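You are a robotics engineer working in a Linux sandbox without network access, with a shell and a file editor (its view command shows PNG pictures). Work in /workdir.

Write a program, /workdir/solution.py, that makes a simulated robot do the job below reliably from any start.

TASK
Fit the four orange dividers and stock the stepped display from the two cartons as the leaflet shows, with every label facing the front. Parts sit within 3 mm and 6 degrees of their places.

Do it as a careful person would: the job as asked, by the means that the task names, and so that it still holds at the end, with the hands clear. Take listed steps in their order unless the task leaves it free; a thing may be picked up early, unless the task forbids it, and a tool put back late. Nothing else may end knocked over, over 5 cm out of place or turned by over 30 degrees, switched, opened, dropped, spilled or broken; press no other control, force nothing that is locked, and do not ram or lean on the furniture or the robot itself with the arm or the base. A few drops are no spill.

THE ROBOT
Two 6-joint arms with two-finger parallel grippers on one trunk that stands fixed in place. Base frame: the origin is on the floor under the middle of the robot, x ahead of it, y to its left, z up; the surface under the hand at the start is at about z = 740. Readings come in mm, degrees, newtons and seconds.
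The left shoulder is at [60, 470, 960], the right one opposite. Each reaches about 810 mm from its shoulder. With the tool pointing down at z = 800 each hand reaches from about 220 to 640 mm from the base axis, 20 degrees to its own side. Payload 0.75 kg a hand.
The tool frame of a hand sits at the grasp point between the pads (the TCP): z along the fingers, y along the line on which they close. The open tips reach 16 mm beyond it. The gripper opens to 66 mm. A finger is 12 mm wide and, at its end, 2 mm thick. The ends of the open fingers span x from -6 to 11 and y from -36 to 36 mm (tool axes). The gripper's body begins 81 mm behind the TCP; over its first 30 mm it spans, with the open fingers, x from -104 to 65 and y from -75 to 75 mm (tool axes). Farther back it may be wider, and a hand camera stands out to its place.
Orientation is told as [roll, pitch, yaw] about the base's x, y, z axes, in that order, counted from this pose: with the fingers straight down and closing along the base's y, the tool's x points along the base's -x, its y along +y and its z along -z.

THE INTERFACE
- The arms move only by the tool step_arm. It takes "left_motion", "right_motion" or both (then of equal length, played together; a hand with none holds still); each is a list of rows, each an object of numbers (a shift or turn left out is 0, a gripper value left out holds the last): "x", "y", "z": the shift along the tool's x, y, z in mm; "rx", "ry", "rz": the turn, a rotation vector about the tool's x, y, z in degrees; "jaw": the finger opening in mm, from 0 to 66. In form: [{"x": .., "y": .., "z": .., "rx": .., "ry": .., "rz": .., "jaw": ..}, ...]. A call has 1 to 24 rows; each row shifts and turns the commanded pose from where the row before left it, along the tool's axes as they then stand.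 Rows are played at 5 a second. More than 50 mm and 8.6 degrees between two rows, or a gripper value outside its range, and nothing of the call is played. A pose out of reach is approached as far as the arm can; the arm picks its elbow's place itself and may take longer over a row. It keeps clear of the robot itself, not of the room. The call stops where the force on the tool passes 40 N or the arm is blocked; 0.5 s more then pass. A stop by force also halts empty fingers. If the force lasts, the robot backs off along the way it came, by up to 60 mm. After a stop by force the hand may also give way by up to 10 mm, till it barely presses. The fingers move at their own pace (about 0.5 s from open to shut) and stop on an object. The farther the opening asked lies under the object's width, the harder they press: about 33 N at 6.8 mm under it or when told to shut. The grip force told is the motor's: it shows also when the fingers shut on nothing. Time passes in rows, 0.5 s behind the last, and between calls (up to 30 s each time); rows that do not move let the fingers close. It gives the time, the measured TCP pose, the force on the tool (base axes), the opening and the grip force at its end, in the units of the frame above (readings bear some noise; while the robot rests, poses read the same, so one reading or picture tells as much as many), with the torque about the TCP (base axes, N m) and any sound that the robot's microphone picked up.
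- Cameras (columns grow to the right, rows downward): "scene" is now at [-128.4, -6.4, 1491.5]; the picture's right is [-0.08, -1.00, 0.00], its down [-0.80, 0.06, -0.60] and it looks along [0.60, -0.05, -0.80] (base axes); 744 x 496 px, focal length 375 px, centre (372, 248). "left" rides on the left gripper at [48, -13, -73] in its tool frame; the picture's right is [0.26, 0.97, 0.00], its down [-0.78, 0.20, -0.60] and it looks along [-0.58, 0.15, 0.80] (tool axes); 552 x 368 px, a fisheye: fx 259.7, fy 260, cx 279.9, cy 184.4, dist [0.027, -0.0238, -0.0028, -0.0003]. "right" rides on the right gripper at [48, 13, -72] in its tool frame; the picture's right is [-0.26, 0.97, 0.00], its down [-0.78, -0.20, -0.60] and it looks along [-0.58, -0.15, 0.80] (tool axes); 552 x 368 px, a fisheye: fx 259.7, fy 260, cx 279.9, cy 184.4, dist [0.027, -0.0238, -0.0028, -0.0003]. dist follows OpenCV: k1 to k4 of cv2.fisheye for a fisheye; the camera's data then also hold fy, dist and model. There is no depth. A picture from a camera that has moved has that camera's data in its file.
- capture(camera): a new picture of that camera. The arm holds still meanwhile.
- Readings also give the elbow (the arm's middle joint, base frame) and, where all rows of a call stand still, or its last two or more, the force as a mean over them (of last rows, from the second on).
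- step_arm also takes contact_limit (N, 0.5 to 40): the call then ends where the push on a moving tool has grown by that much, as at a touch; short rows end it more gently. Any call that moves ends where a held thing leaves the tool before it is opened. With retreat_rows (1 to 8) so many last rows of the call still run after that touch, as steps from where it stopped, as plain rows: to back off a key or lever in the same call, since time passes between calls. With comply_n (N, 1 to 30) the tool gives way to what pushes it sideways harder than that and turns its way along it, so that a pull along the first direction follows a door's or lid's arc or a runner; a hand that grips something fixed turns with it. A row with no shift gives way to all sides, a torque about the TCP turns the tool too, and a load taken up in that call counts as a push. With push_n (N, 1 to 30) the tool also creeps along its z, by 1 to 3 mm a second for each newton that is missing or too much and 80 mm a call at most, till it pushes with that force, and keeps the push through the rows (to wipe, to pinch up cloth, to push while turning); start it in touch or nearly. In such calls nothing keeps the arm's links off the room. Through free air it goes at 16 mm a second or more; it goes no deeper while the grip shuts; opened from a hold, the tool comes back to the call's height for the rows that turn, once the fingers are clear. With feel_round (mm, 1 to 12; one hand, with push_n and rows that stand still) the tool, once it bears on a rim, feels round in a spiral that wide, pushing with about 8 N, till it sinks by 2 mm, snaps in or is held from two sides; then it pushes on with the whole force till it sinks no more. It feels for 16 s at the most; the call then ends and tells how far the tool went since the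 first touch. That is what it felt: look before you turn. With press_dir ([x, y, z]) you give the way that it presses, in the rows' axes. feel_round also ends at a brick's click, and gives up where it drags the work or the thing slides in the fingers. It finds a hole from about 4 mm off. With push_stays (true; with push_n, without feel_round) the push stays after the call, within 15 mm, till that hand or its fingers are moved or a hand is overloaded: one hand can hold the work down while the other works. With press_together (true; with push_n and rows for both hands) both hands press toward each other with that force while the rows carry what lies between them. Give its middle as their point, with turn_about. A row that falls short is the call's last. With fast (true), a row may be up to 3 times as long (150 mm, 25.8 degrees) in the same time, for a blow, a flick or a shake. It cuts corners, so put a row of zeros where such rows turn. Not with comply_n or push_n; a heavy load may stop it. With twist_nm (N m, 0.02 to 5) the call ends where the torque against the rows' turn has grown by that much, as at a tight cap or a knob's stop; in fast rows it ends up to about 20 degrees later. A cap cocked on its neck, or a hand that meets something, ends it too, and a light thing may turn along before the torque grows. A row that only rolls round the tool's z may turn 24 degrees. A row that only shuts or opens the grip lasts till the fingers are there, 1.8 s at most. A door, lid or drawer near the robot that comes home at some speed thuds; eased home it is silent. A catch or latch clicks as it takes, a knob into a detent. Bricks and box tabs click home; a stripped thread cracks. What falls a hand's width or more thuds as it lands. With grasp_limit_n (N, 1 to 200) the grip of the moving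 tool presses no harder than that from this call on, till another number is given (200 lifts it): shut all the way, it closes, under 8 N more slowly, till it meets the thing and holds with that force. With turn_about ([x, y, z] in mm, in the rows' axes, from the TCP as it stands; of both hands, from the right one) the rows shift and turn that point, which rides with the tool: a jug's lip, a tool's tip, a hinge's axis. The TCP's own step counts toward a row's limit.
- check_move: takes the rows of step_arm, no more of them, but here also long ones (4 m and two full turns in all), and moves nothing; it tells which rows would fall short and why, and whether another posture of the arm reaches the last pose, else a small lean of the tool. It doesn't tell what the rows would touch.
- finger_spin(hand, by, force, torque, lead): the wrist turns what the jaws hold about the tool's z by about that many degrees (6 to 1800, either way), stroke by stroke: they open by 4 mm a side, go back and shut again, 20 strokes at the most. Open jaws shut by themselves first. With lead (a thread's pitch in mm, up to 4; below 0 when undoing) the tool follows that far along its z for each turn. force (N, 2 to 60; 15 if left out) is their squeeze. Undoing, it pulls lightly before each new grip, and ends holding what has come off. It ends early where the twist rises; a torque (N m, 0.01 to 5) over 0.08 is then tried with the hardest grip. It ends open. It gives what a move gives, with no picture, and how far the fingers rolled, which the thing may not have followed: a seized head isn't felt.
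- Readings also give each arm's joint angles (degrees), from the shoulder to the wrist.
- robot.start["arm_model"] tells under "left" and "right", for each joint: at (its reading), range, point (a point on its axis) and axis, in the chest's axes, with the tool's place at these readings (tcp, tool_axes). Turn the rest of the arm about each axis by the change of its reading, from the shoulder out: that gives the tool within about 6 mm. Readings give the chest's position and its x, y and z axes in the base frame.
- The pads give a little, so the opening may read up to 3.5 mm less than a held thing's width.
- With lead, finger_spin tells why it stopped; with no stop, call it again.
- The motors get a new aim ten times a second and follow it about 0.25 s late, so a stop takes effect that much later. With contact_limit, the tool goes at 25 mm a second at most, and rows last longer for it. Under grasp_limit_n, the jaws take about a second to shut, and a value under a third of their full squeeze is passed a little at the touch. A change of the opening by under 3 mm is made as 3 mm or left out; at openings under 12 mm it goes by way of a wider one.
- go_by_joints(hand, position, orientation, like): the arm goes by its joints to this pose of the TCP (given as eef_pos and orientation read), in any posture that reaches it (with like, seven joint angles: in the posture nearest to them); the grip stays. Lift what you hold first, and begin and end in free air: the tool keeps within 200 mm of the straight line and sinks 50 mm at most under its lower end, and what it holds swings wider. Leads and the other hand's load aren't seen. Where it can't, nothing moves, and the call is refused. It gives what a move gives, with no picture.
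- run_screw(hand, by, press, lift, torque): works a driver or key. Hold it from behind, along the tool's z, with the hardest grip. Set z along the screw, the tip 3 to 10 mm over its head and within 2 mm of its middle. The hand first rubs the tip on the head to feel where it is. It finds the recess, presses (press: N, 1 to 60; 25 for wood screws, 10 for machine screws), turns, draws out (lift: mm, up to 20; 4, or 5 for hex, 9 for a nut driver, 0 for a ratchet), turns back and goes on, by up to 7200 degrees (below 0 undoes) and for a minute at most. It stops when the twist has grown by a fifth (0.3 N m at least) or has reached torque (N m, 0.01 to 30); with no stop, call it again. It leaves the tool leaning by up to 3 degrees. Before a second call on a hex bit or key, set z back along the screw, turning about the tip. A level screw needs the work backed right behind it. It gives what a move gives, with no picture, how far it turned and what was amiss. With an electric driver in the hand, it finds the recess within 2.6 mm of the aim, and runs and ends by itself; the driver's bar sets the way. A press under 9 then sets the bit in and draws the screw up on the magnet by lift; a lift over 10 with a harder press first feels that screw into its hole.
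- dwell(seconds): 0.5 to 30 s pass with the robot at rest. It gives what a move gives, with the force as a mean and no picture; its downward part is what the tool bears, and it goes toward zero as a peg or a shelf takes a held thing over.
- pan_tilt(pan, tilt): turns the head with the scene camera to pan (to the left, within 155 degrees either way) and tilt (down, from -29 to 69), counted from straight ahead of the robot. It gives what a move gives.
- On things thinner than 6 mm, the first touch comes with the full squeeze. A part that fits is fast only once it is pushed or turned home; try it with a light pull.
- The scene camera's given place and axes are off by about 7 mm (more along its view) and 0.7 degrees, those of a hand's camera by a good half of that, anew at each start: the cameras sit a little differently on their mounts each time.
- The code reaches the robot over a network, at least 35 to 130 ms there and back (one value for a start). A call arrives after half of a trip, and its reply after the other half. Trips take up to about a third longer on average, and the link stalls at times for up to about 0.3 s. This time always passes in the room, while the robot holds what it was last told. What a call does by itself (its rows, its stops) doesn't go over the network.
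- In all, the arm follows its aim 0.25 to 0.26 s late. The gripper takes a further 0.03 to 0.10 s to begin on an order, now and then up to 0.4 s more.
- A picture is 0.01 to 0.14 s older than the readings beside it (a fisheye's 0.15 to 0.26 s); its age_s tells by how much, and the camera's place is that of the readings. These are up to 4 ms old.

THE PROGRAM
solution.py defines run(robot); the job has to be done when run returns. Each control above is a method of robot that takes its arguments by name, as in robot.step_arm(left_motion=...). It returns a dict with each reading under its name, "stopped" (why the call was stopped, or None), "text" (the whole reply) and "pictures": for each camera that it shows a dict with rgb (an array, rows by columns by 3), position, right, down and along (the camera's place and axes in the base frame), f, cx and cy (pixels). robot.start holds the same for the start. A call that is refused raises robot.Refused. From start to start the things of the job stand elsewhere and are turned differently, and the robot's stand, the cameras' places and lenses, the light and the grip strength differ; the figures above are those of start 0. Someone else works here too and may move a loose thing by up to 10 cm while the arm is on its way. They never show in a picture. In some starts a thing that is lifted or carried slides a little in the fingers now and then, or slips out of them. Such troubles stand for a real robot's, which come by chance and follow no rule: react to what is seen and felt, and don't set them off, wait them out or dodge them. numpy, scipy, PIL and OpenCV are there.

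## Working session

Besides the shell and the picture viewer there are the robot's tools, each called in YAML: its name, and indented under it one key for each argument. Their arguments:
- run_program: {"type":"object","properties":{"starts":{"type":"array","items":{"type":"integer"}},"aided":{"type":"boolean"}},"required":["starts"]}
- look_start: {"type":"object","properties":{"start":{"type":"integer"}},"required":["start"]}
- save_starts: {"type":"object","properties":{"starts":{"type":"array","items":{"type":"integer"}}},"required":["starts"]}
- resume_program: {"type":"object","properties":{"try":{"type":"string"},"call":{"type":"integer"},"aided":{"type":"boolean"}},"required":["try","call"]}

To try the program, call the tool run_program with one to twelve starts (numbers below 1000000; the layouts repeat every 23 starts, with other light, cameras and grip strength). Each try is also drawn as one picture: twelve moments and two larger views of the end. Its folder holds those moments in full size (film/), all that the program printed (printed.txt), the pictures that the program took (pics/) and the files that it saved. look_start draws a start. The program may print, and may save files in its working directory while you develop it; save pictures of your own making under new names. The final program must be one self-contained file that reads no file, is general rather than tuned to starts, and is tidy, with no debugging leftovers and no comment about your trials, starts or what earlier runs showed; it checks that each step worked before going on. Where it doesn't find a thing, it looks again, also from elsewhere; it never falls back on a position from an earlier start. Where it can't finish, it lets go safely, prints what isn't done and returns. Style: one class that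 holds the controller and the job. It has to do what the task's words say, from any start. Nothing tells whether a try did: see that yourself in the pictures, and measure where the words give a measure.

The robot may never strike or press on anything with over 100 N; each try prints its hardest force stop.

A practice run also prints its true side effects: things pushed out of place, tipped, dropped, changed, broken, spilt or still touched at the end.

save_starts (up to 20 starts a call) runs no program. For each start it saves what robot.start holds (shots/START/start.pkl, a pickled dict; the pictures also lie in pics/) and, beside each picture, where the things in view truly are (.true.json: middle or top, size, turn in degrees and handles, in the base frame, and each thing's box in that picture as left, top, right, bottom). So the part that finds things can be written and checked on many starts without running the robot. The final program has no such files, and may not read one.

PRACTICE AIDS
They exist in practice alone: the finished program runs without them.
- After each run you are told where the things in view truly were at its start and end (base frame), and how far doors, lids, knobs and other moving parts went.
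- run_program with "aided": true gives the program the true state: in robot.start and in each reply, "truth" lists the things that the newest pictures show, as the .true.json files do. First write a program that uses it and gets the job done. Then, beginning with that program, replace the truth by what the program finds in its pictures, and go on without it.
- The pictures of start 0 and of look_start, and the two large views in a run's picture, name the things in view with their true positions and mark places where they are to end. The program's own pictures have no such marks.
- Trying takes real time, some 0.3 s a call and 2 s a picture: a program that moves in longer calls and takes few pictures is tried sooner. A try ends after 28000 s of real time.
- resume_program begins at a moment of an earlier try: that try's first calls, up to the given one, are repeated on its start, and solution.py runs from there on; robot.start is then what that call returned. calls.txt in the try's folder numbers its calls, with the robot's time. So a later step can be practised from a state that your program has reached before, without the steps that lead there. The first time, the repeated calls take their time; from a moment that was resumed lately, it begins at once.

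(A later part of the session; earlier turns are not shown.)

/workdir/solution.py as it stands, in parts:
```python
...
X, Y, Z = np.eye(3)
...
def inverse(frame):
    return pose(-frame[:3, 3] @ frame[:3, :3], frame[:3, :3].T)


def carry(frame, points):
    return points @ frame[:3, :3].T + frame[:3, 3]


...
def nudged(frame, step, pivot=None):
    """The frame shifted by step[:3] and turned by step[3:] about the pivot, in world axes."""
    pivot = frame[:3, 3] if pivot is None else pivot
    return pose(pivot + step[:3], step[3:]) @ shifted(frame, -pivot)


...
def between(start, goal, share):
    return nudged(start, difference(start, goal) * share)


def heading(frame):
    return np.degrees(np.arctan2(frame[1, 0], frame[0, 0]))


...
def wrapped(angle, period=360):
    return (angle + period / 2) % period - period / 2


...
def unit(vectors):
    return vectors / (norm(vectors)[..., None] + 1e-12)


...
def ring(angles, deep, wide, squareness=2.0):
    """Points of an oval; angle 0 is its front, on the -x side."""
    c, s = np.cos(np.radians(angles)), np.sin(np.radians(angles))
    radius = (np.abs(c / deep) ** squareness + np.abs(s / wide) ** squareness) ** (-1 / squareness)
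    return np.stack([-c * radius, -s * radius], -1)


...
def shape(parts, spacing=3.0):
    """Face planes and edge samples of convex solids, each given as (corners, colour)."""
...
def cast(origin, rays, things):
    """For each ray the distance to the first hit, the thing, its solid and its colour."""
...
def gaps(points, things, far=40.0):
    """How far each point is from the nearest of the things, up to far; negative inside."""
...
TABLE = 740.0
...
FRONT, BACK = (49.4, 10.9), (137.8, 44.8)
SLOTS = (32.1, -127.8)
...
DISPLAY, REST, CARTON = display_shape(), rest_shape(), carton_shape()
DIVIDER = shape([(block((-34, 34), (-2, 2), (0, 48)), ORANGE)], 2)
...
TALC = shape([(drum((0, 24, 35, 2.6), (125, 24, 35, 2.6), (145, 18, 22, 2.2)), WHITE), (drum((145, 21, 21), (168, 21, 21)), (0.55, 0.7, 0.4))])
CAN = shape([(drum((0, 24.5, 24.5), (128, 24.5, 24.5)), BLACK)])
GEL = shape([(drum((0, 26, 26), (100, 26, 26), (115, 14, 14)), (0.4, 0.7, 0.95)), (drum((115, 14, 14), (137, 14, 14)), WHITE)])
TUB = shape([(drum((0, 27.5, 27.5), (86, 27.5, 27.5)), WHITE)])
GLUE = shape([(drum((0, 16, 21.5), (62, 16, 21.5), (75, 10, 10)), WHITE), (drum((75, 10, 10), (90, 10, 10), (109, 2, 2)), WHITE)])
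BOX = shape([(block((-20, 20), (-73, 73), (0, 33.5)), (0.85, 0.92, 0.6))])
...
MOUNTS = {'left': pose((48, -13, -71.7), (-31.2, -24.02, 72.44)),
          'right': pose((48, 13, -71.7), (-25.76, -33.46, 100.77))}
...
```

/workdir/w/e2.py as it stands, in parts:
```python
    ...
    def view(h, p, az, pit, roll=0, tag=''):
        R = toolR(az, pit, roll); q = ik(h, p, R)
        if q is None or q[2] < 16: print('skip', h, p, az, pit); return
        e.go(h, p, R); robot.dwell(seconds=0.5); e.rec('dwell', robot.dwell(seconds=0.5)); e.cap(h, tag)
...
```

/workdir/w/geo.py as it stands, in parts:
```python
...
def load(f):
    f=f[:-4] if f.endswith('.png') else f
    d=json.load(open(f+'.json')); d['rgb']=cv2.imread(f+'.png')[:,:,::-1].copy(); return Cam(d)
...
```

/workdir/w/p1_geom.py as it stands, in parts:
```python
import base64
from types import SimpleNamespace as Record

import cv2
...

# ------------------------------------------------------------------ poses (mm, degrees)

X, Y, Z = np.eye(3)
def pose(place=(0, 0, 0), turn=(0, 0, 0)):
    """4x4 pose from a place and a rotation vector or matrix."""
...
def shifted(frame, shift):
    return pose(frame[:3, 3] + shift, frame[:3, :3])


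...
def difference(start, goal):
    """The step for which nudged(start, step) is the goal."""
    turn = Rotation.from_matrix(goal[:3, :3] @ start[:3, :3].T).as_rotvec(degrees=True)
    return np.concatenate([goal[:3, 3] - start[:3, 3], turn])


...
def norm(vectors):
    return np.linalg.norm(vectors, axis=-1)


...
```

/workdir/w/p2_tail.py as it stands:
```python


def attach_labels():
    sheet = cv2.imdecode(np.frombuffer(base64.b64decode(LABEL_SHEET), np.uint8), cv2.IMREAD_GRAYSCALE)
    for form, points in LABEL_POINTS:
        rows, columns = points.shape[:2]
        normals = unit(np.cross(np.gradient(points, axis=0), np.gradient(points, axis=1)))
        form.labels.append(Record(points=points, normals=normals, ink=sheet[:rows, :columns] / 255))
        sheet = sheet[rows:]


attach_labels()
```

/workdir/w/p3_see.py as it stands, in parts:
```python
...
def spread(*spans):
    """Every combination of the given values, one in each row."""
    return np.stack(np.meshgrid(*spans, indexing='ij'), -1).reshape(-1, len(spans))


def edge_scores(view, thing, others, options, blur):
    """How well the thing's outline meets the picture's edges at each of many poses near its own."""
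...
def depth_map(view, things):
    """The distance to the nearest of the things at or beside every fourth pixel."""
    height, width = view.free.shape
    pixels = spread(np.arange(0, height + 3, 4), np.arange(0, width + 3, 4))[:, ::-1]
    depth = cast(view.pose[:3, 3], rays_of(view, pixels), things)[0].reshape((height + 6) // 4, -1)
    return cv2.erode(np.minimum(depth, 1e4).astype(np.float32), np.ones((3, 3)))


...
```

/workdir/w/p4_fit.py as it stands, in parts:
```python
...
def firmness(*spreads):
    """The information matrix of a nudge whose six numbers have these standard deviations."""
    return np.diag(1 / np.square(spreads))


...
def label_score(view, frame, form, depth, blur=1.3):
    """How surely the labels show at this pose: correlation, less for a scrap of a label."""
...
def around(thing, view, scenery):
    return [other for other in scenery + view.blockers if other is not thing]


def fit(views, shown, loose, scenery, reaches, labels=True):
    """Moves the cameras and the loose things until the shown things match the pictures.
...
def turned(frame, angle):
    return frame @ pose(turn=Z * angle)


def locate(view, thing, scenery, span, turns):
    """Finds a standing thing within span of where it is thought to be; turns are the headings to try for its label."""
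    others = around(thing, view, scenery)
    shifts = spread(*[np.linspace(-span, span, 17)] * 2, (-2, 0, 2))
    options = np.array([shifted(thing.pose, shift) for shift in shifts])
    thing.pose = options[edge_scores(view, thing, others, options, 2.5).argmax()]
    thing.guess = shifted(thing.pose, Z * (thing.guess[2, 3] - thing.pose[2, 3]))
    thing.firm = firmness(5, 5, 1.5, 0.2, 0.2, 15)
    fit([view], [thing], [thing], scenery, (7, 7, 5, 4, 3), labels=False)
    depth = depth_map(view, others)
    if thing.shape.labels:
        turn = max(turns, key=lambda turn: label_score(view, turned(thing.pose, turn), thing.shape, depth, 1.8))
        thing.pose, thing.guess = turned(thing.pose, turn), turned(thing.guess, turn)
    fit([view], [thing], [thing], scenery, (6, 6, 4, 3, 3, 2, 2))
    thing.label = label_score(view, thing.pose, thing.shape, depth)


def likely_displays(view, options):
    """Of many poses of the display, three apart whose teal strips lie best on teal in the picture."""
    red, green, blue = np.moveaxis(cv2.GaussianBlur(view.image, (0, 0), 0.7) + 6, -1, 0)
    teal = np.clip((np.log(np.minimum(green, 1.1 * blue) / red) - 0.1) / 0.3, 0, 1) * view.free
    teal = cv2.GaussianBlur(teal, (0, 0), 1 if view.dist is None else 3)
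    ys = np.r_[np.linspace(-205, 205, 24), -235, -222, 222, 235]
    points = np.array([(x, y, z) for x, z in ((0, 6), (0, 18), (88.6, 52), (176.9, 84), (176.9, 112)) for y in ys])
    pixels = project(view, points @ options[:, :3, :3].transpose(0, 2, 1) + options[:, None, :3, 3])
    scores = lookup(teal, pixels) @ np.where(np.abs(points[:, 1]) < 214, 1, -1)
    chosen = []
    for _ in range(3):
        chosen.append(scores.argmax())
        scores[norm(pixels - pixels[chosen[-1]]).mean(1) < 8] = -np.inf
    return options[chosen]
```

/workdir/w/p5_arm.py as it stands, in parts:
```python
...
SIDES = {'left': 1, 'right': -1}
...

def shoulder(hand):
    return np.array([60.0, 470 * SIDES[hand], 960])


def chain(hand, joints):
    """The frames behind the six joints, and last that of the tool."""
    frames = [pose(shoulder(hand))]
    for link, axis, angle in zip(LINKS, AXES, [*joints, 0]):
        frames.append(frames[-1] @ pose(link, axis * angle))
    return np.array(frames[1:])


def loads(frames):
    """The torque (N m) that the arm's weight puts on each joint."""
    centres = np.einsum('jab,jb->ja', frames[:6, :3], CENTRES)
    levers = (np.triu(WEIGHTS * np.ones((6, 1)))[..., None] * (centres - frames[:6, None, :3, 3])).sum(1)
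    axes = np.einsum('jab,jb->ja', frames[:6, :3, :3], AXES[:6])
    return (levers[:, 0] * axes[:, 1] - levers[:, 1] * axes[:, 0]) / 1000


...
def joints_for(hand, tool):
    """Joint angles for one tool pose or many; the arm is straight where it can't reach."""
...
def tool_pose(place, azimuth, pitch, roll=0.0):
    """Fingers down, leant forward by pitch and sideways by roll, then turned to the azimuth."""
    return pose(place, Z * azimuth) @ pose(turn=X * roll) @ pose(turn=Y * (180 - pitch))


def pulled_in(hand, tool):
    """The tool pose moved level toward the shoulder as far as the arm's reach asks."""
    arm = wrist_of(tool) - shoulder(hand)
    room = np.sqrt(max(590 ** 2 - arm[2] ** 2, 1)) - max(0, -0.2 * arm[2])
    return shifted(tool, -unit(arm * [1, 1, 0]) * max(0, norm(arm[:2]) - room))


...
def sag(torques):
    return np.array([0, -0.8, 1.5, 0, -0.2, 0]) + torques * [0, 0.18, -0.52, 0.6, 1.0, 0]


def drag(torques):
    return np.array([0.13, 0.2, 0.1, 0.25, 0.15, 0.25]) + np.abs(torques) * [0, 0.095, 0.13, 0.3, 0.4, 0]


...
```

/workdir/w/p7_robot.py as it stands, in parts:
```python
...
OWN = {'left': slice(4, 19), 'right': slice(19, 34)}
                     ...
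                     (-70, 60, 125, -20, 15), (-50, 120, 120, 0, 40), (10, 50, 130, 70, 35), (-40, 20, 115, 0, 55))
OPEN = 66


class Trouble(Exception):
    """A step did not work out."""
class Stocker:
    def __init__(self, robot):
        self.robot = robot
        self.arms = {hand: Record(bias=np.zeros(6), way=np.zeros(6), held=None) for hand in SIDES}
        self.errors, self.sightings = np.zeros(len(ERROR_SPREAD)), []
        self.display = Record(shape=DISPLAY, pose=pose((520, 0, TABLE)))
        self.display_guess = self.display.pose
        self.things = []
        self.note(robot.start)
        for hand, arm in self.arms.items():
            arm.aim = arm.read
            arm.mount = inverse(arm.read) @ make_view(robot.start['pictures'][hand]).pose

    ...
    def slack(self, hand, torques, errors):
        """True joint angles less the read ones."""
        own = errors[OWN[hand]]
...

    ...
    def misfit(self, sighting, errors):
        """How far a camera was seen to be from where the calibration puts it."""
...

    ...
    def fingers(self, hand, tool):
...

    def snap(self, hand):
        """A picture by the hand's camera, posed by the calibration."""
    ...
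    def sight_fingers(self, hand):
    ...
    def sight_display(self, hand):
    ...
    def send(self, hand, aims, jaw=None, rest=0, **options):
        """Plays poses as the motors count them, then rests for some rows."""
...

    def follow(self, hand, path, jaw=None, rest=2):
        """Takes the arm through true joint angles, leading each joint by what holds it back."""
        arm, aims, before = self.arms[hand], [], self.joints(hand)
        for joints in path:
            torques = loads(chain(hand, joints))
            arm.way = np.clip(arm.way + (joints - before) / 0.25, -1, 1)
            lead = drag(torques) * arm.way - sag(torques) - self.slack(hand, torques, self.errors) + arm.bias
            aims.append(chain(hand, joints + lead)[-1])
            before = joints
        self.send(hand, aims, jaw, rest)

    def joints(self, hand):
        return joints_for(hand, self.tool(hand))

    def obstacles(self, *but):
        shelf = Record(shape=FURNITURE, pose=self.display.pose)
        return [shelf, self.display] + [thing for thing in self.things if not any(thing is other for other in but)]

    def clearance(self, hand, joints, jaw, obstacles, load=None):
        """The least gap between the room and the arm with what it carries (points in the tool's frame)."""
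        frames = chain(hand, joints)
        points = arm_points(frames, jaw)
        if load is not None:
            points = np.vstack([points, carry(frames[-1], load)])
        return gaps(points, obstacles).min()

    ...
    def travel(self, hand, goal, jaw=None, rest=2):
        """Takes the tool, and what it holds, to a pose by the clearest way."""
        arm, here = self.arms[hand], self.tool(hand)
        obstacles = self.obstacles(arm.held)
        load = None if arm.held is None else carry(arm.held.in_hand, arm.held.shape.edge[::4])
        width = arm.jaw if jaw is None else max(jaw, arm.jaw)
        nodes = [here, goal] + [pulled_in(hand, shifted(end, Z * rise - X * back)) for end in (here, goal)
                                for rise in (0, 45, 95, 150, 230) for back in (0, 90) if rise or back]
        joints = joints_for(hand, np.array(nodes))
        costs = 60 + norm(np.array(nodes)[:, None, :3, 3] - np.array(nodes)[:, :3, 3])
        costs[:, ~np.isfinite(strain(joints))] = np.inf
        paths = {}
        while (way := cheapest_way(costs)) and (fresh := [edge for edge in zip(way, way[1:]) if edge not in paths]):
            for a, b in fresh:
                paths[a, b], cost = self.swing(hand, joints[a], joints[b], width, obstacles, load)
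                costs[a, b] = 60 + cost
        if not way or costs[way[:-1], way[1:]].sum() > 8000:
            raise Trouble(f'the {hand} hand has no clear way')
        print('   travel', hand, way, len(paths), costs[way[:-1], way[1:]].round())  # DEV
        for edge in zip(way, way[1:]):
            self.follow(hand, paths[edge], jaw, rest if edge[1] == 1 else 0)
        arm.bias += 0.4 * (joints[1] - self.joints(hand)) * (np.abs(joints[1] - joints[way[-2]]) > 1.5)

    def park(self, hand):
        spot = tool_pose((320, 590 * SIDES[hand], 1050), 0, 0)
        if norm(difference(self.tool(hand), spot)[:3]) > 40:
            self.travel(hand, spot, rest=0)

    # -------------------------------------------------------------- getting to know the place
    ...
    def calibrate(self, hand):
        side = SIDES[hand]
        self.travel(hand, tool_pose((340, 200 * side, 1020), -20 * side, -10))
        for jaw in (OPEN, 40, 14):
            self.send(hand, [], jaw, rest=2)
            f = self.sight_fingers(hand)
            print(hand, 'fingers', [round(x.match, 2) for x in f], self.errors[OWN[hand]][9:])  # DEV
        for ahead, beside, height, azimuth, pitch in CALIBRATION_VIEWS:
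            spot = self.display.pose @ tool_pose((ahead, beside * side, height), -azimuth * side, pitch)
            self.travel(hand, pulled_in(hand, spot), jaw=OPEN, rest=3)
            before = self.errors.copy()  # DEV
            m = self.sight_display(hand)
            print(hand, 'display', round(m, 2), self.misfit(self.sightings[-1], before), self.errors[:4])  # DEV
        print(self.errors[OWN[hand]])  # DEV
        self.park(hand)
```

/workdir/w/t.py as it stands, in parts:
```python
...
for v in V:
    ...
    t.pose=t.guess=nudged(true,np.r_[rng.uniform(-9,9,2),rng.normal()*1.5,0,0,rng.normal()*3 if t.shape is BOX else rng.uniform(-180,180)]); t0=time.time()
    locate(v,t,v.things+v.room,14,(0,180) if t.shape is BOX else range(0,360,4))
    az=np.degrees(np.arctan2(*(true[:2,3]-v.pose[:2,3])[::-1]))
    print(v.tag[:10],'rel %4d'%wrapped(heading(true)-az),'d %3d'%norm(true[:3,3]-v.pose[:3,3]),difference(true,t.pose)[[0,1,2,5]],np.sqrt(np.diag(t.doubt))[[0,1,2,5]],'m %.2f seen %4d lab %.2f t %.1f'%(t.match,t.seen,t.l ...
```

View /workdir/start0/pics/000_scene.png

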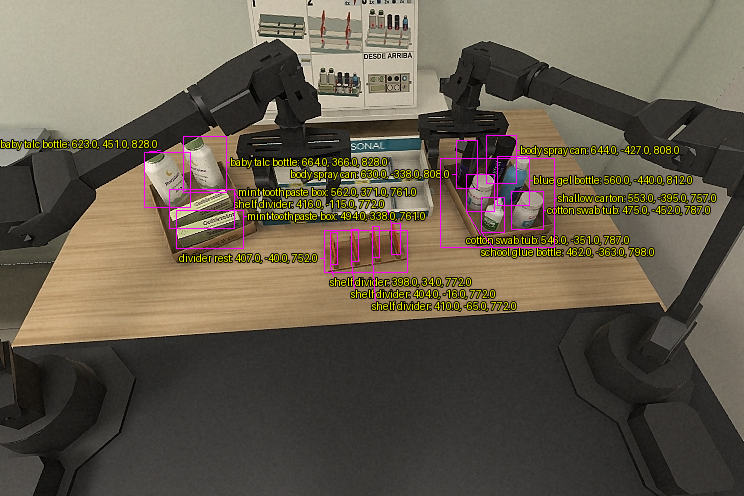

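```bash
cd /workdir/w; export OMP_NUM_THREADS=1 OPENBLAS_NUM_THREADS=1
python3 - <<'E'
import re
s=open('p2_tail.py').read()
s=s.replace("""        sheet = sheet[rows:]
""","""        if form is CAN:
            form.labels.append(Record(points=points * [-1, -1, 1], normals=normals * [-1, -1, 1], ink=form.labels[0].ink))
        sheet = sheet[rows:]
""")
open('p2_tail.py','w').write(s)
s=open('p4_fit.py').read()
a=s.index('def locate('); b=s.index('def likely_displays')
s=s[:a]+'''def peaks(scores, places, apart, count):
    """The indices of the best scores whose places lie apart."""
    scores, chosen = scores.copy(), []
    while len(chosen) < count and np.isfinite(scores.max()):
        chosen.append(scores.argmax())
        scores[norm(places - places[chosen[-1]]) < apart] = -np.inf
    return chosen


def locate(view, thing, scenery, span, any_heading=False):
    """The best fit of a standing thing within span of where it is thought to be, as a new record."""
    form, others = thing.shape, around(thing, view, scenery)
    depth = depth_map(view, others) if form.labels else None
    shifts = spread(*[np.linspace(-span, span, 2 * round(span / 1.8) + 1)] * 2, (-2, 0, 2))
    options, scores = [], []
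    for turn in range(0, 180, 30) if any_heading and form in (TALC, GLUE) else (0,):
        trial = Record(shape=form, pose=turned(thing.pose, turn))
        options += [shifted(trial.pose, shift) for shift in shifts]
        scores += list(edge_scores(view, trial, others, np.array(options[-len(shifts):]), 2.5))
    trials, camera = [], Record(**vars(view))
    camera.guess, camera.firm, camera.blockers = view.pose, 1e6 * np.eye(6), []
    for index in peaks(np.array(scores), np.array(options)[:, :2, 3], 5, 3):
        trial = Record(shape=form, pose=options[index], firm=firmness(5, 5, 1.5, 0.2, 0.2, 15), label=0)
        trial.guess = shifted(trial.pose, Z * (thing.pose[2, 3] - trial.pose[2, 3]))
        fit([camera], [trial], [trial], others, (7, 5, 4, 3), labels=False)
        if form.labels:
            turns = (0, 180) if form is BOX else range(0, 360, 4) if any_heading else range(-12, 13, 3)
            turn = max(turns, key=lambda turn: label_score(view, turned(trial.pose, turn), form, depth, 1.8))
            trial.pose, trial.guess = turned(trial.pose, turn), turned(trial.guess, turn)
        fit([camera], [trial], [trial], others, (6, 4, 3, 3, 2, 2))
        trial.label = label_score(view, trial.pose, form, depth)
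        trials.append(trial)
        if trial.match > 0.6 and (trial.label > 0.7 or not form.labels):
            break
    return max(trials, key=lambda trial: trial.match + trial.label)


'''+s[b:]
s=s.replace("""    chosen = []
    for _ in range(3):
        chosen.append(scores.argmax())
        scores[norm(pixels - pixels[chosen[-1]]).mean(1) < 8] = -np.inf
    return options[chosen]""","""    return options[peaks(scores, pixels.reshape(len(options), -1) / np.sqrt(len(points)), 8, 3)]""")
open('p4_fit.py','w').write(s)
s=open('p1_geom.py').read()
s=s.replace("from types import SimpleNamespace as Record\n","")
s=s.replace("""# ------------------------------------------------------------------ poses (mm, degrees)
""",'''
class Record:
    """A bundle of named values."""

    def __init__(self, **values):
        vars(self).update(values)


# ------------------------------------------------------------------ poses (mm, degrees)
''')
open('p1_geom.py','w').write(s)
s=open('t.py').read()
s=s.replace("locate(v,t,v.things+v.room,14,(0,180) if t.shape is BOX else range(0,360,4))","r=locate(v,t,v.things+v.room,14,True)")
s=s.replace("difference(true,t.pose)[[0,1,2,5]],np.sqrt(np.diag(t.doubt))","difference(true,r.pose)[[0,1,2,5]],np.sqrt(np.diag(r.doubt))").replace("(t.match,t.seen,t.label,","(r.match,r.seen,r.label,").replace("'d %3d'%","'el %2d'%np.degrees(np.arcsin(-v.pose[2,2])),'d %3d'%")
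open('t.py','w').write(s)
E
(python3 t.py 0 > o.txt & python3 t.py 1 > o1.txt; wait); cat o.txt o1.txt | sort
```

```text
baby talc  rel    3 el -6 d 191 [ 0.07  0.12  0.04 -0.39] [0.24 0.27 0.09 0.3 ] m 0.61 seen  646 lab 0.89 t 0.4
baby talc  rel   33 el  9 d 207 [-0.21 -0.08  0.15 -0.2 ] [0.26 0.17 0.14 0.33] m 0.42 seen  718 lab 0.88 t 0.9
baby talc  rel   40 el -6 d 191 [-0.2   0.13 -0.    0.2 ] [0.25 0.17 0.08 0.23] m 0.65 seen  725 lab 0.91 t 0.4
baby talc  rel   45 el -6 d 176 [-0.04 -0.01  0.11  0.09] [0.31 0.15 0.14 0.33] m 0.58 seen  482 lab 0.87 t 0.8
baby talc  rel   68 el -5 d 191 [-0.06  0.12  0.09  0.19] [0.24 0.29 0.14 0.36] m 0.62 seen  726 lab 0.74 t 0.4
baby talc  rel   71 el 39 d 211 [  0.15   0.07  -0.02 163.96] [0.54 0.52 0.12 2.72] m 0.59 seen  300 lab 0.00 t 0.6
baby talc  rel   74 el -6 d 177 [-0.11  0.02 -0.01 -0.12] [0.51 0.22 0.21 0.38] m 0.60 seen  655 lab 0.54 t 0.8
baby talc  rel  -25 el -6 d 191 [-0.06 -0.   -0.13  0.12] [0.25 0.22 0.08 0.24] m 0.63 seen  700 lab 0.90 t 0.4
baby talc  rel  -56 el -6 d 192 [-0.39  0.11  0.05 -0.01] [0.48 0.17 0.16 0.38] m 0.71 seen  412 lab 0.84 t 0.3
baby talc  rel  -60 el -5 d 187 [ 0.12  0.05  0.03 -0.2 ] [0.31 0.25 0.12 0.4 ] m 0.61 seen  685 lab 0.82 t 0.7
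baby talc  rel  -73 el -6 d 188 [-0.05 -0.01  0.   -0.18] [0.47 0.18 0.18 0.39] m 0.67 seen  646 lab 0.53 t 0.8
baby talc  rel -104 el -5 d 216 [  -0.56   -0.33   -0.11 -179.73] [1.32 1.05 0.53 1.15] m 0.70 seen  438 lab 0.17 t 1.0
blue gel b rel   -1 el -6 d 164 [-0.27 -0.15  0.11  0.63] [0.23 0.39 0.12 0.54] m 0.36 seen  585 lab 0.92 t 0.7
blue gel b rel   24 el -5 d 215 [ 1.1   6.04 -1.48  4.08] [0.36 1.07 0.28 1.11] m 0.23 seen  408 lab 0.86 t 0.7
blue gel b rel   25 el -5 d 213 [-0.06  0.   -0.04  2.29] [0.32 0.76 0.18 0.9 ] m 0.36 seen  320 lab 0.90 t 0.6
blue gel b rel   56 el 38 d 219 [-0.3  -0.13  0.22 -0.06] [0.3  0.22 0.28 0.86] m 0.49 seen  530 lab 0.85 t 0.6
blue gel b rel   57 el 38 d 225 [-0.17 -0.09  0.04  0.41] [0.33 0.27 0.32 0.87] m 0.53 seen  461 lab 0.87 t 0.7
blue gel b rel  -11 el -5 d 163 [-0.41 -2.77  0.77 -1.67] [0.27 0.58 0.23 0.73] m 0.15 seen  571 lab 0.89 t 0.7
body spray rel   46 el 38 d 218 [10.5  10.86 -0.12 66.41] [ 0.86  0.73  0.72 10.13] m 0.14 seen  460 lab 0.26 t 0.8
body spray rel   48 el 38 d 218 [ 0.32 -0.02 -0.07  0.04] [0.36 0.27 0.24 1.1 ] m 0.52 seen  482 lab 0.73 t 0.7
body spray rel   74 el 37 d 220 [  0.04   0.01  -0.09 -79.61] [0.45 0.35 0.27 1.68] m 0.47 seen  444 lab 0.48 t 0.8
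body spray rel   79 el 38 d 220 [  0.25  -0.02  -0.08 -36.48] [0.36 0.3  0.24 1.69] m 0.58 seen  478 lab 0.46 t 0.7
body spray rel  -25 el 39 d 212 [-0.15  0.02 -0.02 -0.23] [0.32 0.24 0.21 0.56] m 0.55 seen  474 lab 0.90 t 0.7
body spray rel  -26 el 38 d 218 [-0.12 -0.03  0.01 -0.26] [0.34 0.25 0.23 0.6 ] m 0.53 seen  450 lab 0.90 t 0.7
body spray rel  -40 el 38 d 221 [  0.21   0.09   2.88 175.65] [ 0.8   0.43  0.58 13.57] m 0.42 seen  324 lab 0.28 t 0.7
body spray rel  -40 el 38 d 222 [ -1.05  -0.36   0.55 150.64] [ 0.92  0.56  0.4  11.32] m 0.44 seen  307 lab 0.00 t 0.6
body spray rel  -41 el 38 d 221 [  -0.02    0.04    0.07 -138.96] [0.64 0.48 0.3  9.32] m 0.60 seen  302 lab 0.00 t 0.6
body spray rel  -93 el -6 d 196 [-0.15 -0.17  0.15 -2.05] [0.87 0.69 0.42 3.5 ] m 0.59 seen  282 lab 0.39 t 0.7
body spray rel  103 el 24 d 253 [ 0.26 -0.4  -0.03 -0.93] [0.43 0.51 0.33 1.27] m 0.57 seen  400 lab 0.75 t 0.8
body spray rel  112 el  8 d 222 [-1.11  0.08  0.16 -1.21] [0.55 0.38 0.19 0.93] m 0.46 seen  421 lab 0.85 t 0.8
cotton swa rel    0 el -6 d 150 [-0.64 -0.33 -0.11 -0.39] [0.43 0.29 0.16 0.76] m 0.49 seen  348 lab 0.84 t 0.7
cotton swa rel    0 el 23 d 195 [ 0.15 -0.32  0.07 -0.41] [0.22 0.4  0.24 0.57] m 0.49 seen  411 lab 0.87 t 0.7
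cotton swa rel    2 el -6 d 164 [ 0.62  0.59  0.17 -0.72] [0.45 0.59 0.17 0.95] m 0.41 seen  310 lab 0.82 t 0.7
cotton swa rel   -4 el  9 d 169 [-0.42  0.35 -0.05  0.11] [0.43 0.34 0.14 0.66] m 0.43 seen  377 lab 0.83 t 0.7
cotton swa rel   36 el 23 d 177 [-0.13 -0.05  0.14 -0.03] [0.18 0.34 0.2  0.47] m 0.45 seen  458 lab 0.87 t 0.7
cotton swa rel   52 el  8 d 173 [-0.66 -0.23  0.13  0.11] [0.64 0.23 0.19 0.75] m 0.46 seen  314 lab 0.82 t 0.7
cotton swa rel   74 el -5 d 168 [-1.03  1.22 -0.43  0.19] [0.59 0.49 0.21 1.34] m 0.48 seen  290 lab 0.74 t 0.7
cotton swa rel  -14 el -5 d 163 [-19.07  -2.32   0.18  41.65] [0.36 1.22 0.4  1.64] m 0.22 seen  253 lab 0.57 t 0.7
cotton swa rel  -36 el 38 d 200 [ 0.02 -0.12  0.06 -0.02] [0.3  0.26 0.3  0.91] m 0.54 seen  408 lab 0.75 t 0.7
cotton swa rel  -39 el -6 d 148 [-4.28 -7.3   0.91 44.16] [0.31 0.67 0.51 1.99] m 0.21 seen  359 lab 0.48 t 0.7
cotton swa rel  -49 el 38 d 195 [ 0.36  0.07 -0.15  0.37] [0.37 0.23 0.28 0.85] m 0.45 seen  404 lab 0.76 t 0.7
cotton swa rel  -67 el 38 d 194 [ 0.03 -0.14 -0.01 -0.04] [0.35 0.19 0.27 1.01] m 0.57 seen  422 lab 0.71 t 0.7
mint tooth rel   28 el 53 d 172 [ 0.09 -0.3   0.24 -0.04] [0.12 0.09 0.17 0.09] m 0.55 seen  778 lab 0.96 t 0.5
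mint tooth rel   31 el 53 d 177 [-0.04 -0.27  0.19 -0.11] [0.11 0.17 0.2  0.12] m 0.41 seen  748 lab 0.96 t 0.5
mint tooth rel   56 el 53 d 192 [-0.1  -0.23  0.23  0.04] [0.11 0.15 0.27 0.08] m 0.74 seen  454 lab 0.95 t 0.2
mint tooth rel   58 el 53 d 190 [ 0.09 -0.29  0.14  0.03] [0.11 0.12 0.26 0.06] m 0.71 seen  496 lab 0.96 t 0.2
mint tooth rel  -13 el 53 d 179 [ 3.95  8.46 -0.72 -0.01] [0.3  0.25 0.4  0.21] m 0.86 seen  353 lab 0.84 t 0.2
mint tooth rel  -21 el 53 d 174 [ 3.06 -9.37 -0.59  0.03] [0.24 0.23 0.38 0.18] m 0.80 seen  424 lab 0.83 t 0.2
mint tooth rel  -50 el 53 d 173 [-0.76 -1.06  0.64 -4.05] [0.33 0.26 0.53 0.35] m 0.15 seen  545 lab 0.33 t 0.5
mint tooth rel  -51 el 53 d 190 [ 0.05 -0.11  0.12  0.09] [0.1  0.1  0.22 0.07] m 0.70 seen  581 lab 0.96 t 0.2
mint tooth rel  -52 el 52 d 193 [-0.03 -0.08  0.04  0.09] [0.11 0.1  0.23 0.07] m 0.73 seen  566 lab 0.96 t 0.2
mint tooth rel  -53 el 53 d 210 [0.01 0.19 0.1  0.02] [0.17 0.15 0.26 0.08] m 0.62 seen  456 lab 0.96 t 0.2
mint tooth rel  -60 el 53 d 176 [0.01 0.07 0.16 0.03] [0.1  0.15 0.19 0.08] m 0.64 seen  561 lab 0.96 t 0.3
mint tooth rel  -61 el 53 d 215 [-0.41  1.83 -1.21 -0.03] [0.16 0.44 0.55 0.16] m 0.63 seen  461 lab 0.95 t 0.2
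school glu rel    6 el -6 d 160 [-0.81  0.25  0.06  0.47] [0.62 0.5  0.18 1.1 ] m 0.32 seen  338 lab 0.91 t 0.5
school glu rel   -1 el -6 d 176 [-0.19  0.51 -0.09 -0.32] [0.42 0.75 0.2  1.18] m 0.41 seen  315 lab 0.90 t 0.6
school glu rel   26 el  8 d 190 [-7.9  -4.52  0.89  1.87] [0.27 1.65 0.65 4.46] m 0.22 seen  383 lab 0.31 t 0.7
school glu rel   46 el  8 d 172 [-0.07 -0.13  0.23  0.08] [0.22 0.59 0.31 0.73] m 0.44 seen  397 lab 0.91 t 0.5
school glu rel  -31 el -5 d 172 [-0.65  1.38  0.29  0.66] [0.76 0.5  0.22 1.08] m 0.42 seen  316 lab 0.90 t 0.5
school glu rel  -52 el  9 d 183 [ 13.38   6.08   0.03 167.51] [1.41 0.7  0.65 4.23] m 0.19 seen  349 lab 0.35 t 0.6
```

```bash
cd /workdir/w; export OMP_NUM_THREADS=1 OPENBLAS_NUM_THREADS=1
cat > p6_plan.py <<'E'


# ------------------------------------------------------------------ how things are held and where they go

OPEN = 66
PITCHES = (0, 12, 24, 35, 45, 53, 60, 66, 72)


def grasps_at(spot, width, cost=0.0, azimuths=range(-180, 180, 10), pitches=PITCHES, roll=0):
    """Poses of the tool in a thing's frame."""
    return [Record(tool=tool_pose(spot, azimuth, pitch, roll), width=width, cost=cost + abs(pitch - 25) / 50)
            for azimuth in azimuths for pitch in pitches]


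def kind(form, name, weight, squeeze, grasps, period=360):
    form.name, form.weight, form.squeeze, form.grasps, form.period = name, weight, squeeze, grasps, period
    form.tools = np.array([grasp.tool for grasp in grasps])


kind(TALC, 'talc', 1.5, 20, grasps_at((0, 0, 156), 44))
kind(CAN, 'can', 1.2, 18, grasps_at((0, 0, 104), 49) + grasps_at((0, 0, 78), 49, -0.1, pitches=PITCHES[4:]))
kind(GEL, 'gel', 1.5, 18, grasps_at((0, 0, 128), 30, 0.2) + grasps_at((0, 0, 78), 52, 0, pitches=PITCHES[3:]))
kind(TUB, 'tub', 0.6, 12, grasps_at((0, 0, 78), 51))
kind(GLUE, 'glue', 0.8, 15, grasps_at((0, 0, 84), 19))
kind(BOX, 'toothpaste', 1.0, 10, [grasp for side in (1, -1) for grasp in (
    grasps_at((0, 0, 26), 40, 0.3, (90 * side,), PITCHES[:3])
    + grasps_at((0, 0, 26), 40, 0.6, (90 * side,), PITCHES[:3], 13 * side)
    + grasps_at((0, -55 * side, 23), 40, 1.0, (90 * side,), PITCHES[3:6]))])
kind(DIVIDER, 'divider', 0.15, 30, grasps_at((0, 0, 38), 4, 0, (0,), PITCHES[:5])
     + grasps_at((-18, 0, 37), 4, 0.2, (0,), PITCHES[2:]) + grasps_at((-30, 0, 37), 4, 0.5, (0,), PITCHES[4:]), 180)

# The leaflet's steps in their order: what goes where, in the display's frame.
STEPS = (
    [(DIVIDER, BACK[0], y, BACK[1] + 1) for y in SLOTS],
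    [(DIVIDER, FRONT[0], y, FRONT[1] + 1) for y in SLOTS],
    [(form, BACK[0], y, BACK[1]) for form, y in ((TALC, 168.6), (TALC, 79.8), (CAN, -9.9), (CAN, -85.1), (GEL, -171.8))],
    [(BOX, FRONT[0], 124.2, FRONT[1])],
    [(BOX, FRONT[0], 124.2, FRONT[1] + 34)],
    [(form, FRONT[0], y, FRONT[1]) for form, y in ((TUB, -9.9), (TUB, -85.1), (GLUE, -171.8))])
LIFT, STAND_OFF = 42, 50


def backed(tool, distance):
    return tool @ pose(-distance * Z)


def opening(grasp):
    return min(OPEN, grasp.width + 20)
E
python3 - <<'E'
s=open('p7_robot.py').read()
s=s.replace("OPEN = 66\n","")
a=s.index('    def follow('); b=s.index('    def joints(')
s=s[:a]+'''    def follow(self, hand, path, jaw=None, rest=2):
        """Takes the arm through true joint angles, leading each joint by what holds it back."""
        arm, aims, before = self.arms[hand], [], self.joints(hand)
        for joints in path:
            torques = loads(chain(hand, joints), arm.held.shape.weight if arm.held else 0)
            arm.way = np.clip(arm.way + (joints - before) / 0.25, -1, 1)
            lead = drag(torques) * arm.way - sag(torques) - self.slack(hand, torques, self.errors) + arm.bias
            aims.append(chain(hand, np.clip(joints + lead, *COMMAND_RANGE))[-1])
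            before = joints
        self.send(hand, aims, jaw, rest)

    def glide(self, hand, *goals, stride=9, jaw=None, rest=2):
        """Takes the tool along straight lines."""
        poses = [self.tool(hand)]
        for goal in goals:
            start, step = poses[-1], difference(poses[-1], goal)
            count = int(max(norm(step[:3]), 3 * norm(step[3:])) / stride) + 1
            poses += [between(start, goal, share) for share in np.arange(1, count + 1) / count]
        self.follow(hand, joints_for(hand, np.array(poses[1:])), jaw, rest)

    def strain(self, hand, tools):
        return strain(joints_for(hand, tools) - self.errors[OWN[hand]][:6])

'''+s[b:]
s=s.replace("""        costs[:, ~np.isfinite(strain(joints))] = np.inf
""","""        costs[:, 2:][:, ~np.isfinite(self.strain(hand, np.array(nodes[2:])))] = np.inf
""")
s=s.replace("""        print('   travel', hand, way, len(paths), costs[way[:-1], way[1:]].round())  # DEV
""","")
s=s.replace("""        arm, here = self.arms[hand], self.tool(hand)
        obstacles = self.obstacles(arm.held)
""","""        arm, here = self.arms[hand], self.tool(hand)
        obstacles, arm.parked = self.obstacles(arm.held), False
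""")
s=s.replace("""        spot = tool_pose((320, 590 * SIDES[hand], 1050), 0, 0)
        if norm(difference(self.tool(hand), spot)[:3]) > 40:
            self.travel(hand, spot, rest=0)
""","""        if not self.arms[hand].parked:
            self.travel(hand, tool_pose((320, 590 * SIDES[hand], 1050), 0, 0), rest=0)
            self.arms[hand].parked = True

    def visit(self, hand, goal, jaw=None):
        \"\"\"Travels with the other arm out of the way, and comes to rest for a picture.\"\"\"
        self.park('left' if hand == 'right' else 'right')
        self.travel(hand, goal, jaw, rest=3)
""")
s=s.replace("way=np.zeros(6), held=None)","way=np.zeros(6), held=None, parked=False)")
s=s.replace("""            print(hand, 'fingers', [round(x.match, 2) for x in f], self.errors[OWN[hand]][9:])  # DEV
""","").replace("f = self.sight_fingers(hand)","self.sight_fingers(hand)")
s=s.replace("""            before = self.errors.copy()  # DEV
            m = self.sight_display(hand)
            print(hand, 'display', round(m, 2), self.misfit(self.sightings[-1], before), self.errors[:4])  # DEV
        print(self.errors[OWN[hand]])  # DEV
""","""            self.sight_display(hand)
""")
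open('p7_robot.py','w').write(s)
s=open('p5_arm.py').read()
s=s.replace('''def loads(frames):
    """The torque (N m) that the arm's weight puts on each joint."""''','''def loads(frames, carried=0.0):
    """The torque (N m) that the weight of the arm and of what it carries puts on each joint."""''')
s=s.replace("""frames[:6, None, :3, 3])).sum(1)
""","""frames[:6, None, :3, 3])).sum(1)
    levers += carried * (frames[6, :3, 3] - frames[:6, :3, 3])
""")
s=s.replace("""

def shoulder(hand):""","""
COMMAND_RANGE = ((-170, -90, 14, -170, 7, -172), (170, 69.9, 160, 170, 124, 172))


def shoulder(hand):""",1).replace("])\n\nCOMMAND_RANGE","])\nCOMMAND_RANGE")
s=s.replace('''def backed(''','''def backed(''')
open('p5_arm.py','w').write(s)
E
cat > p8_job.py <<'E'

    # -------------------------------------------------------------- looking at a thing

    def look(self, hand, thing, span, any_heading=False):
        """Finds a standing thing in a new picture; tells whether it is where it was thought to be."""
        view = self.snap(hand)
        if norm(thing.pose[:2, 3] - carry(self.display.pose, DISPLAY.middle)[:2]) < 230:
            fit([view], [self.display], [], self.obstacles(), (3, 2, 2))
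        found = locate(view, thing, self.obstacles(), span, any_heading)
        if found.match < 0.3 and found.label < 0.65:
            return False
        if any_heading:
            thing.known = found.label > 0.6 or not thing.shape.labels
        thing.pose = found.pose
        if thing.shape.period == 180 or thing.shape is CAN and any_heading:
            toward = thing.pose[:3, 3] - shoulder(hand)
            if (thing.pose[:3, 0] @ toward if thing.shape is CAN else thing.pose[0, 0]) < 0:
                thing.pose = turned(thing.pose, 180)
        return True

    def viewpoints(self, thing):
        """Hands and poses from which to see a thing, each with its cost and the spots on the thing that it sees."""
        form, scenery = thing.shape, self.obstacles()
        sides = ring(np.arange(0, 360, 15), 1, 1)
        spots = np.array([(*side * form.high[:2], form.high[2] * share) for side in sides for share in (0.2, 0.35, 0.5)])
        normals = np.repeat(np.c_[sides, np.zeros(len(sides))], 3, 0)
        if form in (BOX, DIVIDER):
            spots[:, 2], normals[:] = form.high[2], Z
        spots, normals = carry(thing.pose, spots), normals @ thing.pose[:3, :3].T
        middle, out = carry(thing.pose, form.middle), []
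        for hand, mount in MOUNTS.items():
            for azimuth, pitch, distance in spread(range(-100, 101, 20), (-10, 0, 12), (150, 185, 220)):
                tool = tool_pose((0, 0, 0), azimuth, pitch)
                eye = middle - distance * (tool @ mount)[:3, 2]
                tool = shifted(tool, eye - (tool @ mount)[:3, 3])
                cost = self.strain(hand, tool) / 4 + distance / 300 + 0.2 * self.arms[hand].parked
                if np.isfinite(cost):
                    facing = (normals * unit(eye - spots)).sum(1) > 0.35
                    clear = cast(eye, unit(spots - eye), scenery)[0] > norm(spots - eye) - 8
                    out.append(Record(hand=hand, tool=tool, cost=cost, sees=facing & clear))
        return out, 1 - 0.6 * normals[:, 0]

    def inspect(self, thing):
        """Looks at a thing from above and from several sides, till its place and its front are known."""
        options, interest = self.viewpoints(thing)
        seen = False
        for _ in range(4):
            options.sort(key=lambda option: option.cost - 1.5 * (option.sees @ interest / 20) ** 0.5)
            while options and self.clearance(options[0].hand, joints_for(options[0].hand, options[0].tool),
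                                             OPEN, self.obstacles()) < 16:
                options.pop(0)
            if not options:
                break
            best = options.pop(0)
            self.visit(best.hand, best.tool, OPEN)
            seen = self.look(best.hand, thing, 8 if seen else 15, any_heading=True) or seen
            if thing.known:
                break
            interest = interest * np.where(best.sees, 0.15, 1)
        if not seen:
            raise Trouble(f'the {thing.shape.name} is not where it was')

    def watch_load(self, hand):
        """Sees how the held thing sits in the fingers."""
        thing, view = self.arms[hand].held, self.snap(hand)
        thing.pose = view.tool @ thing.in_hand
        scenery = self.obstacles(thing)
        if norm(thing.pose[:2, 3] - carry(self.display.pose, DISPLAY.middle)[:2]) < 230:
            fit([view], [self.display], [], scenery + [thing], (3, 2, 2))
        thing.pose = locate_held(view, thing, scenery).pose
        thing.in_hand = inverse(view.tool) @ thing.pose

    # -------------------------------------------------------------- planning

    def stations(self, thing):
        """Poses on the free table at which a thing can be set down and taken anew."""
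        spots = [(x, y, TABLE) for x in (280, 340, 400) for y in range(-300, 301, 75)]
        others = [self.display] + self.obstacles(thing)[2:]
        spots = [spot for spot in spots if gaps(spot + Z[None] * 10, others, 200)[0] > 45 + norm(thing.shape.high[:2])]
        return [] if thing.shape is DIVIDER else [pose(spot, Z * turn) for spot in spots for turn in range(-180, 180, 20)]

    def crowding(self, hand, thing, frame, grasp):
        """A cost for how close the hand comes to other things as it takes or leaves a thing at this pose."""
        tool, others = frame @ grasp.tool, self.obstacles(thing)
        poses = np.array([tool, backed(tool, STAND_OFF / 2), backed(tool, STAND_OFF), shifted(tool, Z * LIFT / 2)])
        gap = min(self.clearance(hand, joints, opening(grasp), others) for joints in joints_for(hand, poses))
        return np.inf if gap < 2.5 else max(0, 12 - gap) ** 2 / 30

    def plan(self, thing, goal):
        """The first leg of the cheapest way to take a thing to its goal, directly or by a station on the table."""
        form = thing.shape
        frames = np.array([thing.pose, goal] + self.stations(thing))
        options = [(hand, grasp) for hand in SIDES for grasp in form.grasps]
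        costs = np.full((len(frames), len(options)), np.inf)
        for rows in (slice(2), slice(2, None)):
            for hand, columns in zip(SIDES, np.split(np.arange(len(options)), 2)):
                useful = np.isfinite(costs[:2, columns]).any(0) | (rows.stop == 2)
                tools = frames[rows, None] @ form.tools[useful]
                costs[rows, columns[useful]] = self.strain(hand, tools) + [grasp.cost / 2 for grasp in np.array(form.grasps)[useful]] + sum(
                    self.strain(hand, other) / 4 for other in (backed(tools, STAND_OFF), pose(Z * LIFT / 2) @ tools))
        useful = np.flatnonzero(np.isfinite(costs[:2]).any(0))
        options, costs, checked = [options[k] for k in useful], costs[:, useful], set()
        while options:
            first, second = costs[0] + costs[1:], costs[1] + costs[1:]
            totals = first.min(1) + np.r_[0, second[1:].min(1) + 1.5]
            best = totals.argmin()
            if not np.isfinite(totals[best]):
                break
            there, onward = first[best].argmin(), second[best].argmin()
            fresh = {(0, there), (best + 1, there)} | ({(best + 1, onward), (1, onward)} if best else set())
            if fresh <= checked:
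                hand, grasp = options[there]
                return Record(thing=thing, hand=hand, grasp=grasp, target=frames[best + 1], last=not best, cost=totals[best])
            for row, column in fresh - checked:
                hand, grasp = options[column]
                costs[row, column] += self.crowding(hand, thing, frames[row], grasp)
            checked |= fresh
        return None

    # -------------------------------------------------------------- taking and setting down

    def pick(self, hand, thing, grasp):
        arm, form = self.arms[hand], thing.shape
        self.visit(hand, backed(thing.pose @ grasp.tool, STAND_OFF), opening(grasp))
        if not self.look(hand, thing, 5):
            raise Trouble(f'the {form.name} is not where it was')
        tool = thing.pose @ grasp.tool
        aim = tool
        for _ in range(4):
            self.glide(hand, backed(aim, 20), backed(aim, 8), aim, stride=7)
            miss = difference(self.tool(hand), tool)[:3]
            if np.all(np.abs(miss @ tool[:3, :3]) < (2.5, 1.5, 3)):
                break
            aim = shifted(aim, 0.7 * miss)
        self.send(hand, [], 0, rest=7, grasp_limit_n=form.squeeze)
        if abs(arm.jaw - grasp.width + 1.5) > (6 if grasp.width > 10 else 2.2):
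            raise Trouble(f'the fingers closed to {arm.jaw} mm on the {form.name}')
        here = self.tool(hand)
        arm.held, thing.in_hand = thing, inverse(here) @ thing.pose
        thing.in_hand[1, 3] -= carry(thing.in_hand, grasp.tool[:3, 3])[1]
        thing.grip = grasp.tool[:3, 3]
        self.glide(hand, shifted(here, Z * LIFT / 2), pulled_in(hand, shifted(here, Z * LIFT)), rest=0)

    def holding(self, hand, frame, planned):
        """The tool pose that puts the held thing at a pose; nearer the planned turn where the arm can't do that."""
        exact = frame @ inverse(self.arms[hand].held.in_hand)
        for share in (0, 0.3, 0.6, 1):
            tool = nudged(exact, np.r_[0, 0, 0, share * difference(exact, planned)[3:]], frame[:3, 3])
            if np.isfinite(self.strain(hand, tool)):
                break
        return tool

    def put(self, hand, grasp, target, tolerance):
        arm = self.arms[hand]
        thing, planned = arm.held, target @ grasp.tool
        hover = 19 if thing.shape is DIVIDER else 7
        self.visit(hand, pulled_in(hand, self.holding(hand, shifted(target, Z * LIFT), planned)))
        self.glide(hand, self.holding(hand, shifted(target, Z * (hover + 5)), planned), rest=3)
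        self.watch_load(hand)
        tool, offset = self.holding(hand, target, planned), np.zeros(3)
        for hop in range(8):
            self.glide(hand, *(shifted(tool, offset + Z * rise) for rise in (hover, hover - 4, -3)), stride=5)
            miss = target[:3, 3] - (self.tool(hand) @ thing.in_hand)[:3, 3]
            if miss[2] > -4 and (thing.shape is DIVIDER or norm(miss[:2]) < tolerance + 0.08 * hop):
                break
            offset[:2] += 0.6 * miss[:2]
        else:
            raise Trouble(f'the {thing.shape.name} does not come to rest in its place')
        self.release(hand, grasp, target)

    def release(self, hand, grasp, target):
        arm = self.arms[hand]
        thing, here = arm.held, self.tool(hand)
        left_at = here @ thing.in_hand
        thing.pose = pose((*left_at[:2, 3], target[2, 3]), Z * heading(left_at))
        self.send(hand, [], opening(grasp), rest=3)
        arm.held = None
        self.glide(hand, backed(here, STAND_OFF), rest=3)

    # -------------------------------------------------------------- the job

    def is_home(self, thing, place, slack):
        off = difference(self.display.pose @ place.pose, thing.pose)
        return norm(off[:2]) < 3 * slack and abs(off[2]) < 3 and abs(wrapped(off[5], thing.shape.period)) < 6 * slack

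    def choose(self, place):
        """The thing for a place: the one on its way there, or the one of its kind that is easiest to bring."""
        if place.thing is None:
            taken = [other.thing for other in self.places]
            free = [thing for thing in self.things if thing.shape is place.shape and thing not in taken]
            legs = [leg for thing in free if (leg := self.plan(thing, self.display.pose @ place.pose))]
            if not legs:
                raise Trouble(f'no {place.shape.name} can be brought to its place')
            place.thing = min(legs, key=lambda leg: leg.cost).thing
        return place.thing

    def fill(self, place):
        thing, correction = self.choose(place), np.zeros(6)
        for attempt in range(6):
            if not thing.known:
                self.inspect(thing)
            goal = self.display.pose @ place.pose
            leg = self.plan(thing, nudged(goal, correction))
            if leg is None:
                raise Trouble(f'the {place.shape.name} cannot be brought to its place')
            self.pick(leg.hand, thing, leg.grasp)
            self.put(leg.hand, leg.grasp, leg.target, 0.7 if leg.last else 8)
            if leg.last:
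                if not self.look(leg.hand, thing, 5):
                    raise Trouble(f'the {place.shape.name} is not where it was set down')
                if self.is_home(thing, place, 0.6):
                    return
                correction += np.clip(difference(thing.pose, goal), -3, 3) * [0.6, 0.6, 0, 0, 0, 0.6]
        raise Trouble(f'the {place.shape.name} does not stay in its place')

    def list_places(self):
        """The places in the leaflet's order, and within each of its steps the farthest first."""
        def distance(place):
            return min(norm((self.display.pose @ place.pose)[:2, 3] - shoulder(hand)[:2]) for hand in SIDES)

        steps = [[Record(shape=form, pose=pose(spot), thing=None) for form, *spot in step] for step in STEPS]
        self.places = [place for step in steps for place in sorted(step, key=distance, reverse=True)]
E
python3 - <<'E'
s=open('p4_fit.py').read()
b=s.index('def likely_displays')
s=s[:b]+'''def locate_held(view, thing, scenery):
    """The best fit of a thing that is between the fingers, as a new record."""
    axes, others = view.tool[:3, :3], around(thing, view, scenery)
    grip, camera = carry(thing.pose, thing.grip), Record(**vars(view))
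    camera.guess, camera.firm, camera.blockers = view.pose, 1e6 * np.eye(6), []
    about_grip = np.eye(6)
    about_grip[:3, 3:] = np.radians(np.cross(np.eye(3), grip - thing.pose[:3, 3])).T
    link = np.kron(np.eye(2), axes.T) @ about_grip
    trial = Record(shape=thing.shape, pose=thing.pose, guess=thing.pose, firm=link.T @ firmness(2, 0.7, 2, 1.5, 2, 1.5) @ link)
    fit([camera], [trial], [trial], others, (9, 9, 6, 6, 4, 3, 3, 2, 2))
    return trial


'''+s[b:]
open('p4_fit.py','w').write(s)
E
cat > t.py <<'E'
from dev import *
import types
src=''.join(open(f).read() for f in ('p7_robot.py','p8_job.py'))
E
sed -i "s|^for _f in sorted(glob.*|exec(compile(''.join(open(_f).read() for _f in sorted(glob.glob(os.path.dirname(os.path.abspath(__file__))+'/p[1-8]_*.py'))),'/workdir/solution.py','exec'))|" dev.py
python3 - <<'E'
import pickle
L=pickle.load(open('/workdir/w/lay.pkl','rb')); print(type(L), list(L)[:3] if isinstance(L,dict) else len(L)); print(L[0] if isinstance(L,dict) else L[0])
E
ls ../shots/0 ../shots/0/pics; head -c 900 ../shots/0/pics/*scene.true.json
```

```text
<class 'dict'> [0, 1, 2]
(array([[ 1.00000000e+00, -1.23028102e-05,  4.26896679e-07,
         5.12609089e+02],
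       [ 1.23028101e-05,  1.00000000e+00,  1.82725385e-08,
         1.50720933e+00],
       [-4.26896904e-07, -1.82672864e-08,  1.00000000e+00,
         7.40000004e+02],
       [ 0.00000000e+00,  0.00000000e+00,  0.00000000e+00,
         1.00000000e+00]]), array([[-7.81745073e-02, -8.02133986e-01,  5.92004911e-01,
        -1.31032294e+02],
       [-9.96903723e-01,  5.78524763e-02, -5.32546593e-02,
        -9.58317419e+00],
       [ 8.46842206e-03, -5.94335056e-01, -8.04172946e-01,
         1.48679276e+03],
       [ 0.00000000e+00,  0.00000000e+00,  0.00000000e+00,
         1.00000000e+00]]))
../shots/0:
pics
start.pkl

../shots/0/pics:
000_left.json
000_left.png
000_left.true.json
000_right.json
000_right.png
000_right.true.json
000_scene.json
000_scene.png
000_scene.true.json
{"time_s": 0.0, "things": [{"name": "shelf divider", "centre": [398.0, 34.0, 772.0], "size": [4.0, 68.0, 48.0], "yaw": -83.0, "tilt": 0, "foot_top_z": [748.0, 796.0], "box": [330, 232, 337, 264]}, {"name": "shelf divider", "centre": [404.0, -16.0, 772.0], "size": [4.0, 68.0, 48.0], "yaw": -83.0, "tilt": 0, "foot_top_z": [748.0, 796.0], "box": [351, 229, 358, 261]}, {"name": "shelf divider", "centre": [410.0, -65.0, 772.0], "size": [4.0, 68.0, 48.0], "yaw": -83.0, "tilt": 0, "foot_top_z": [748.0, 796.0], "box": [372, 226, 379, 257]}, {"name": "shelf divider", "centre": [416.0, -115.0, 772.0], "size": [4.0, 68.0, 48.0], "yaw": -83.0, "tilt": 0, "foot_top_z": [748.0, 796.0], "box": [391, 223, 400, 254]}, {"name": "baby talc bottle", "centre": [623.0, 451.0, 828.0], "size": [70.0, 48.0, 168.0], "yaw": -29.0, "tilt": 0, "foot_top_z": [744.0, 912.0], "box": [144, 152, 190, 207]}, {"name": "bab
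```

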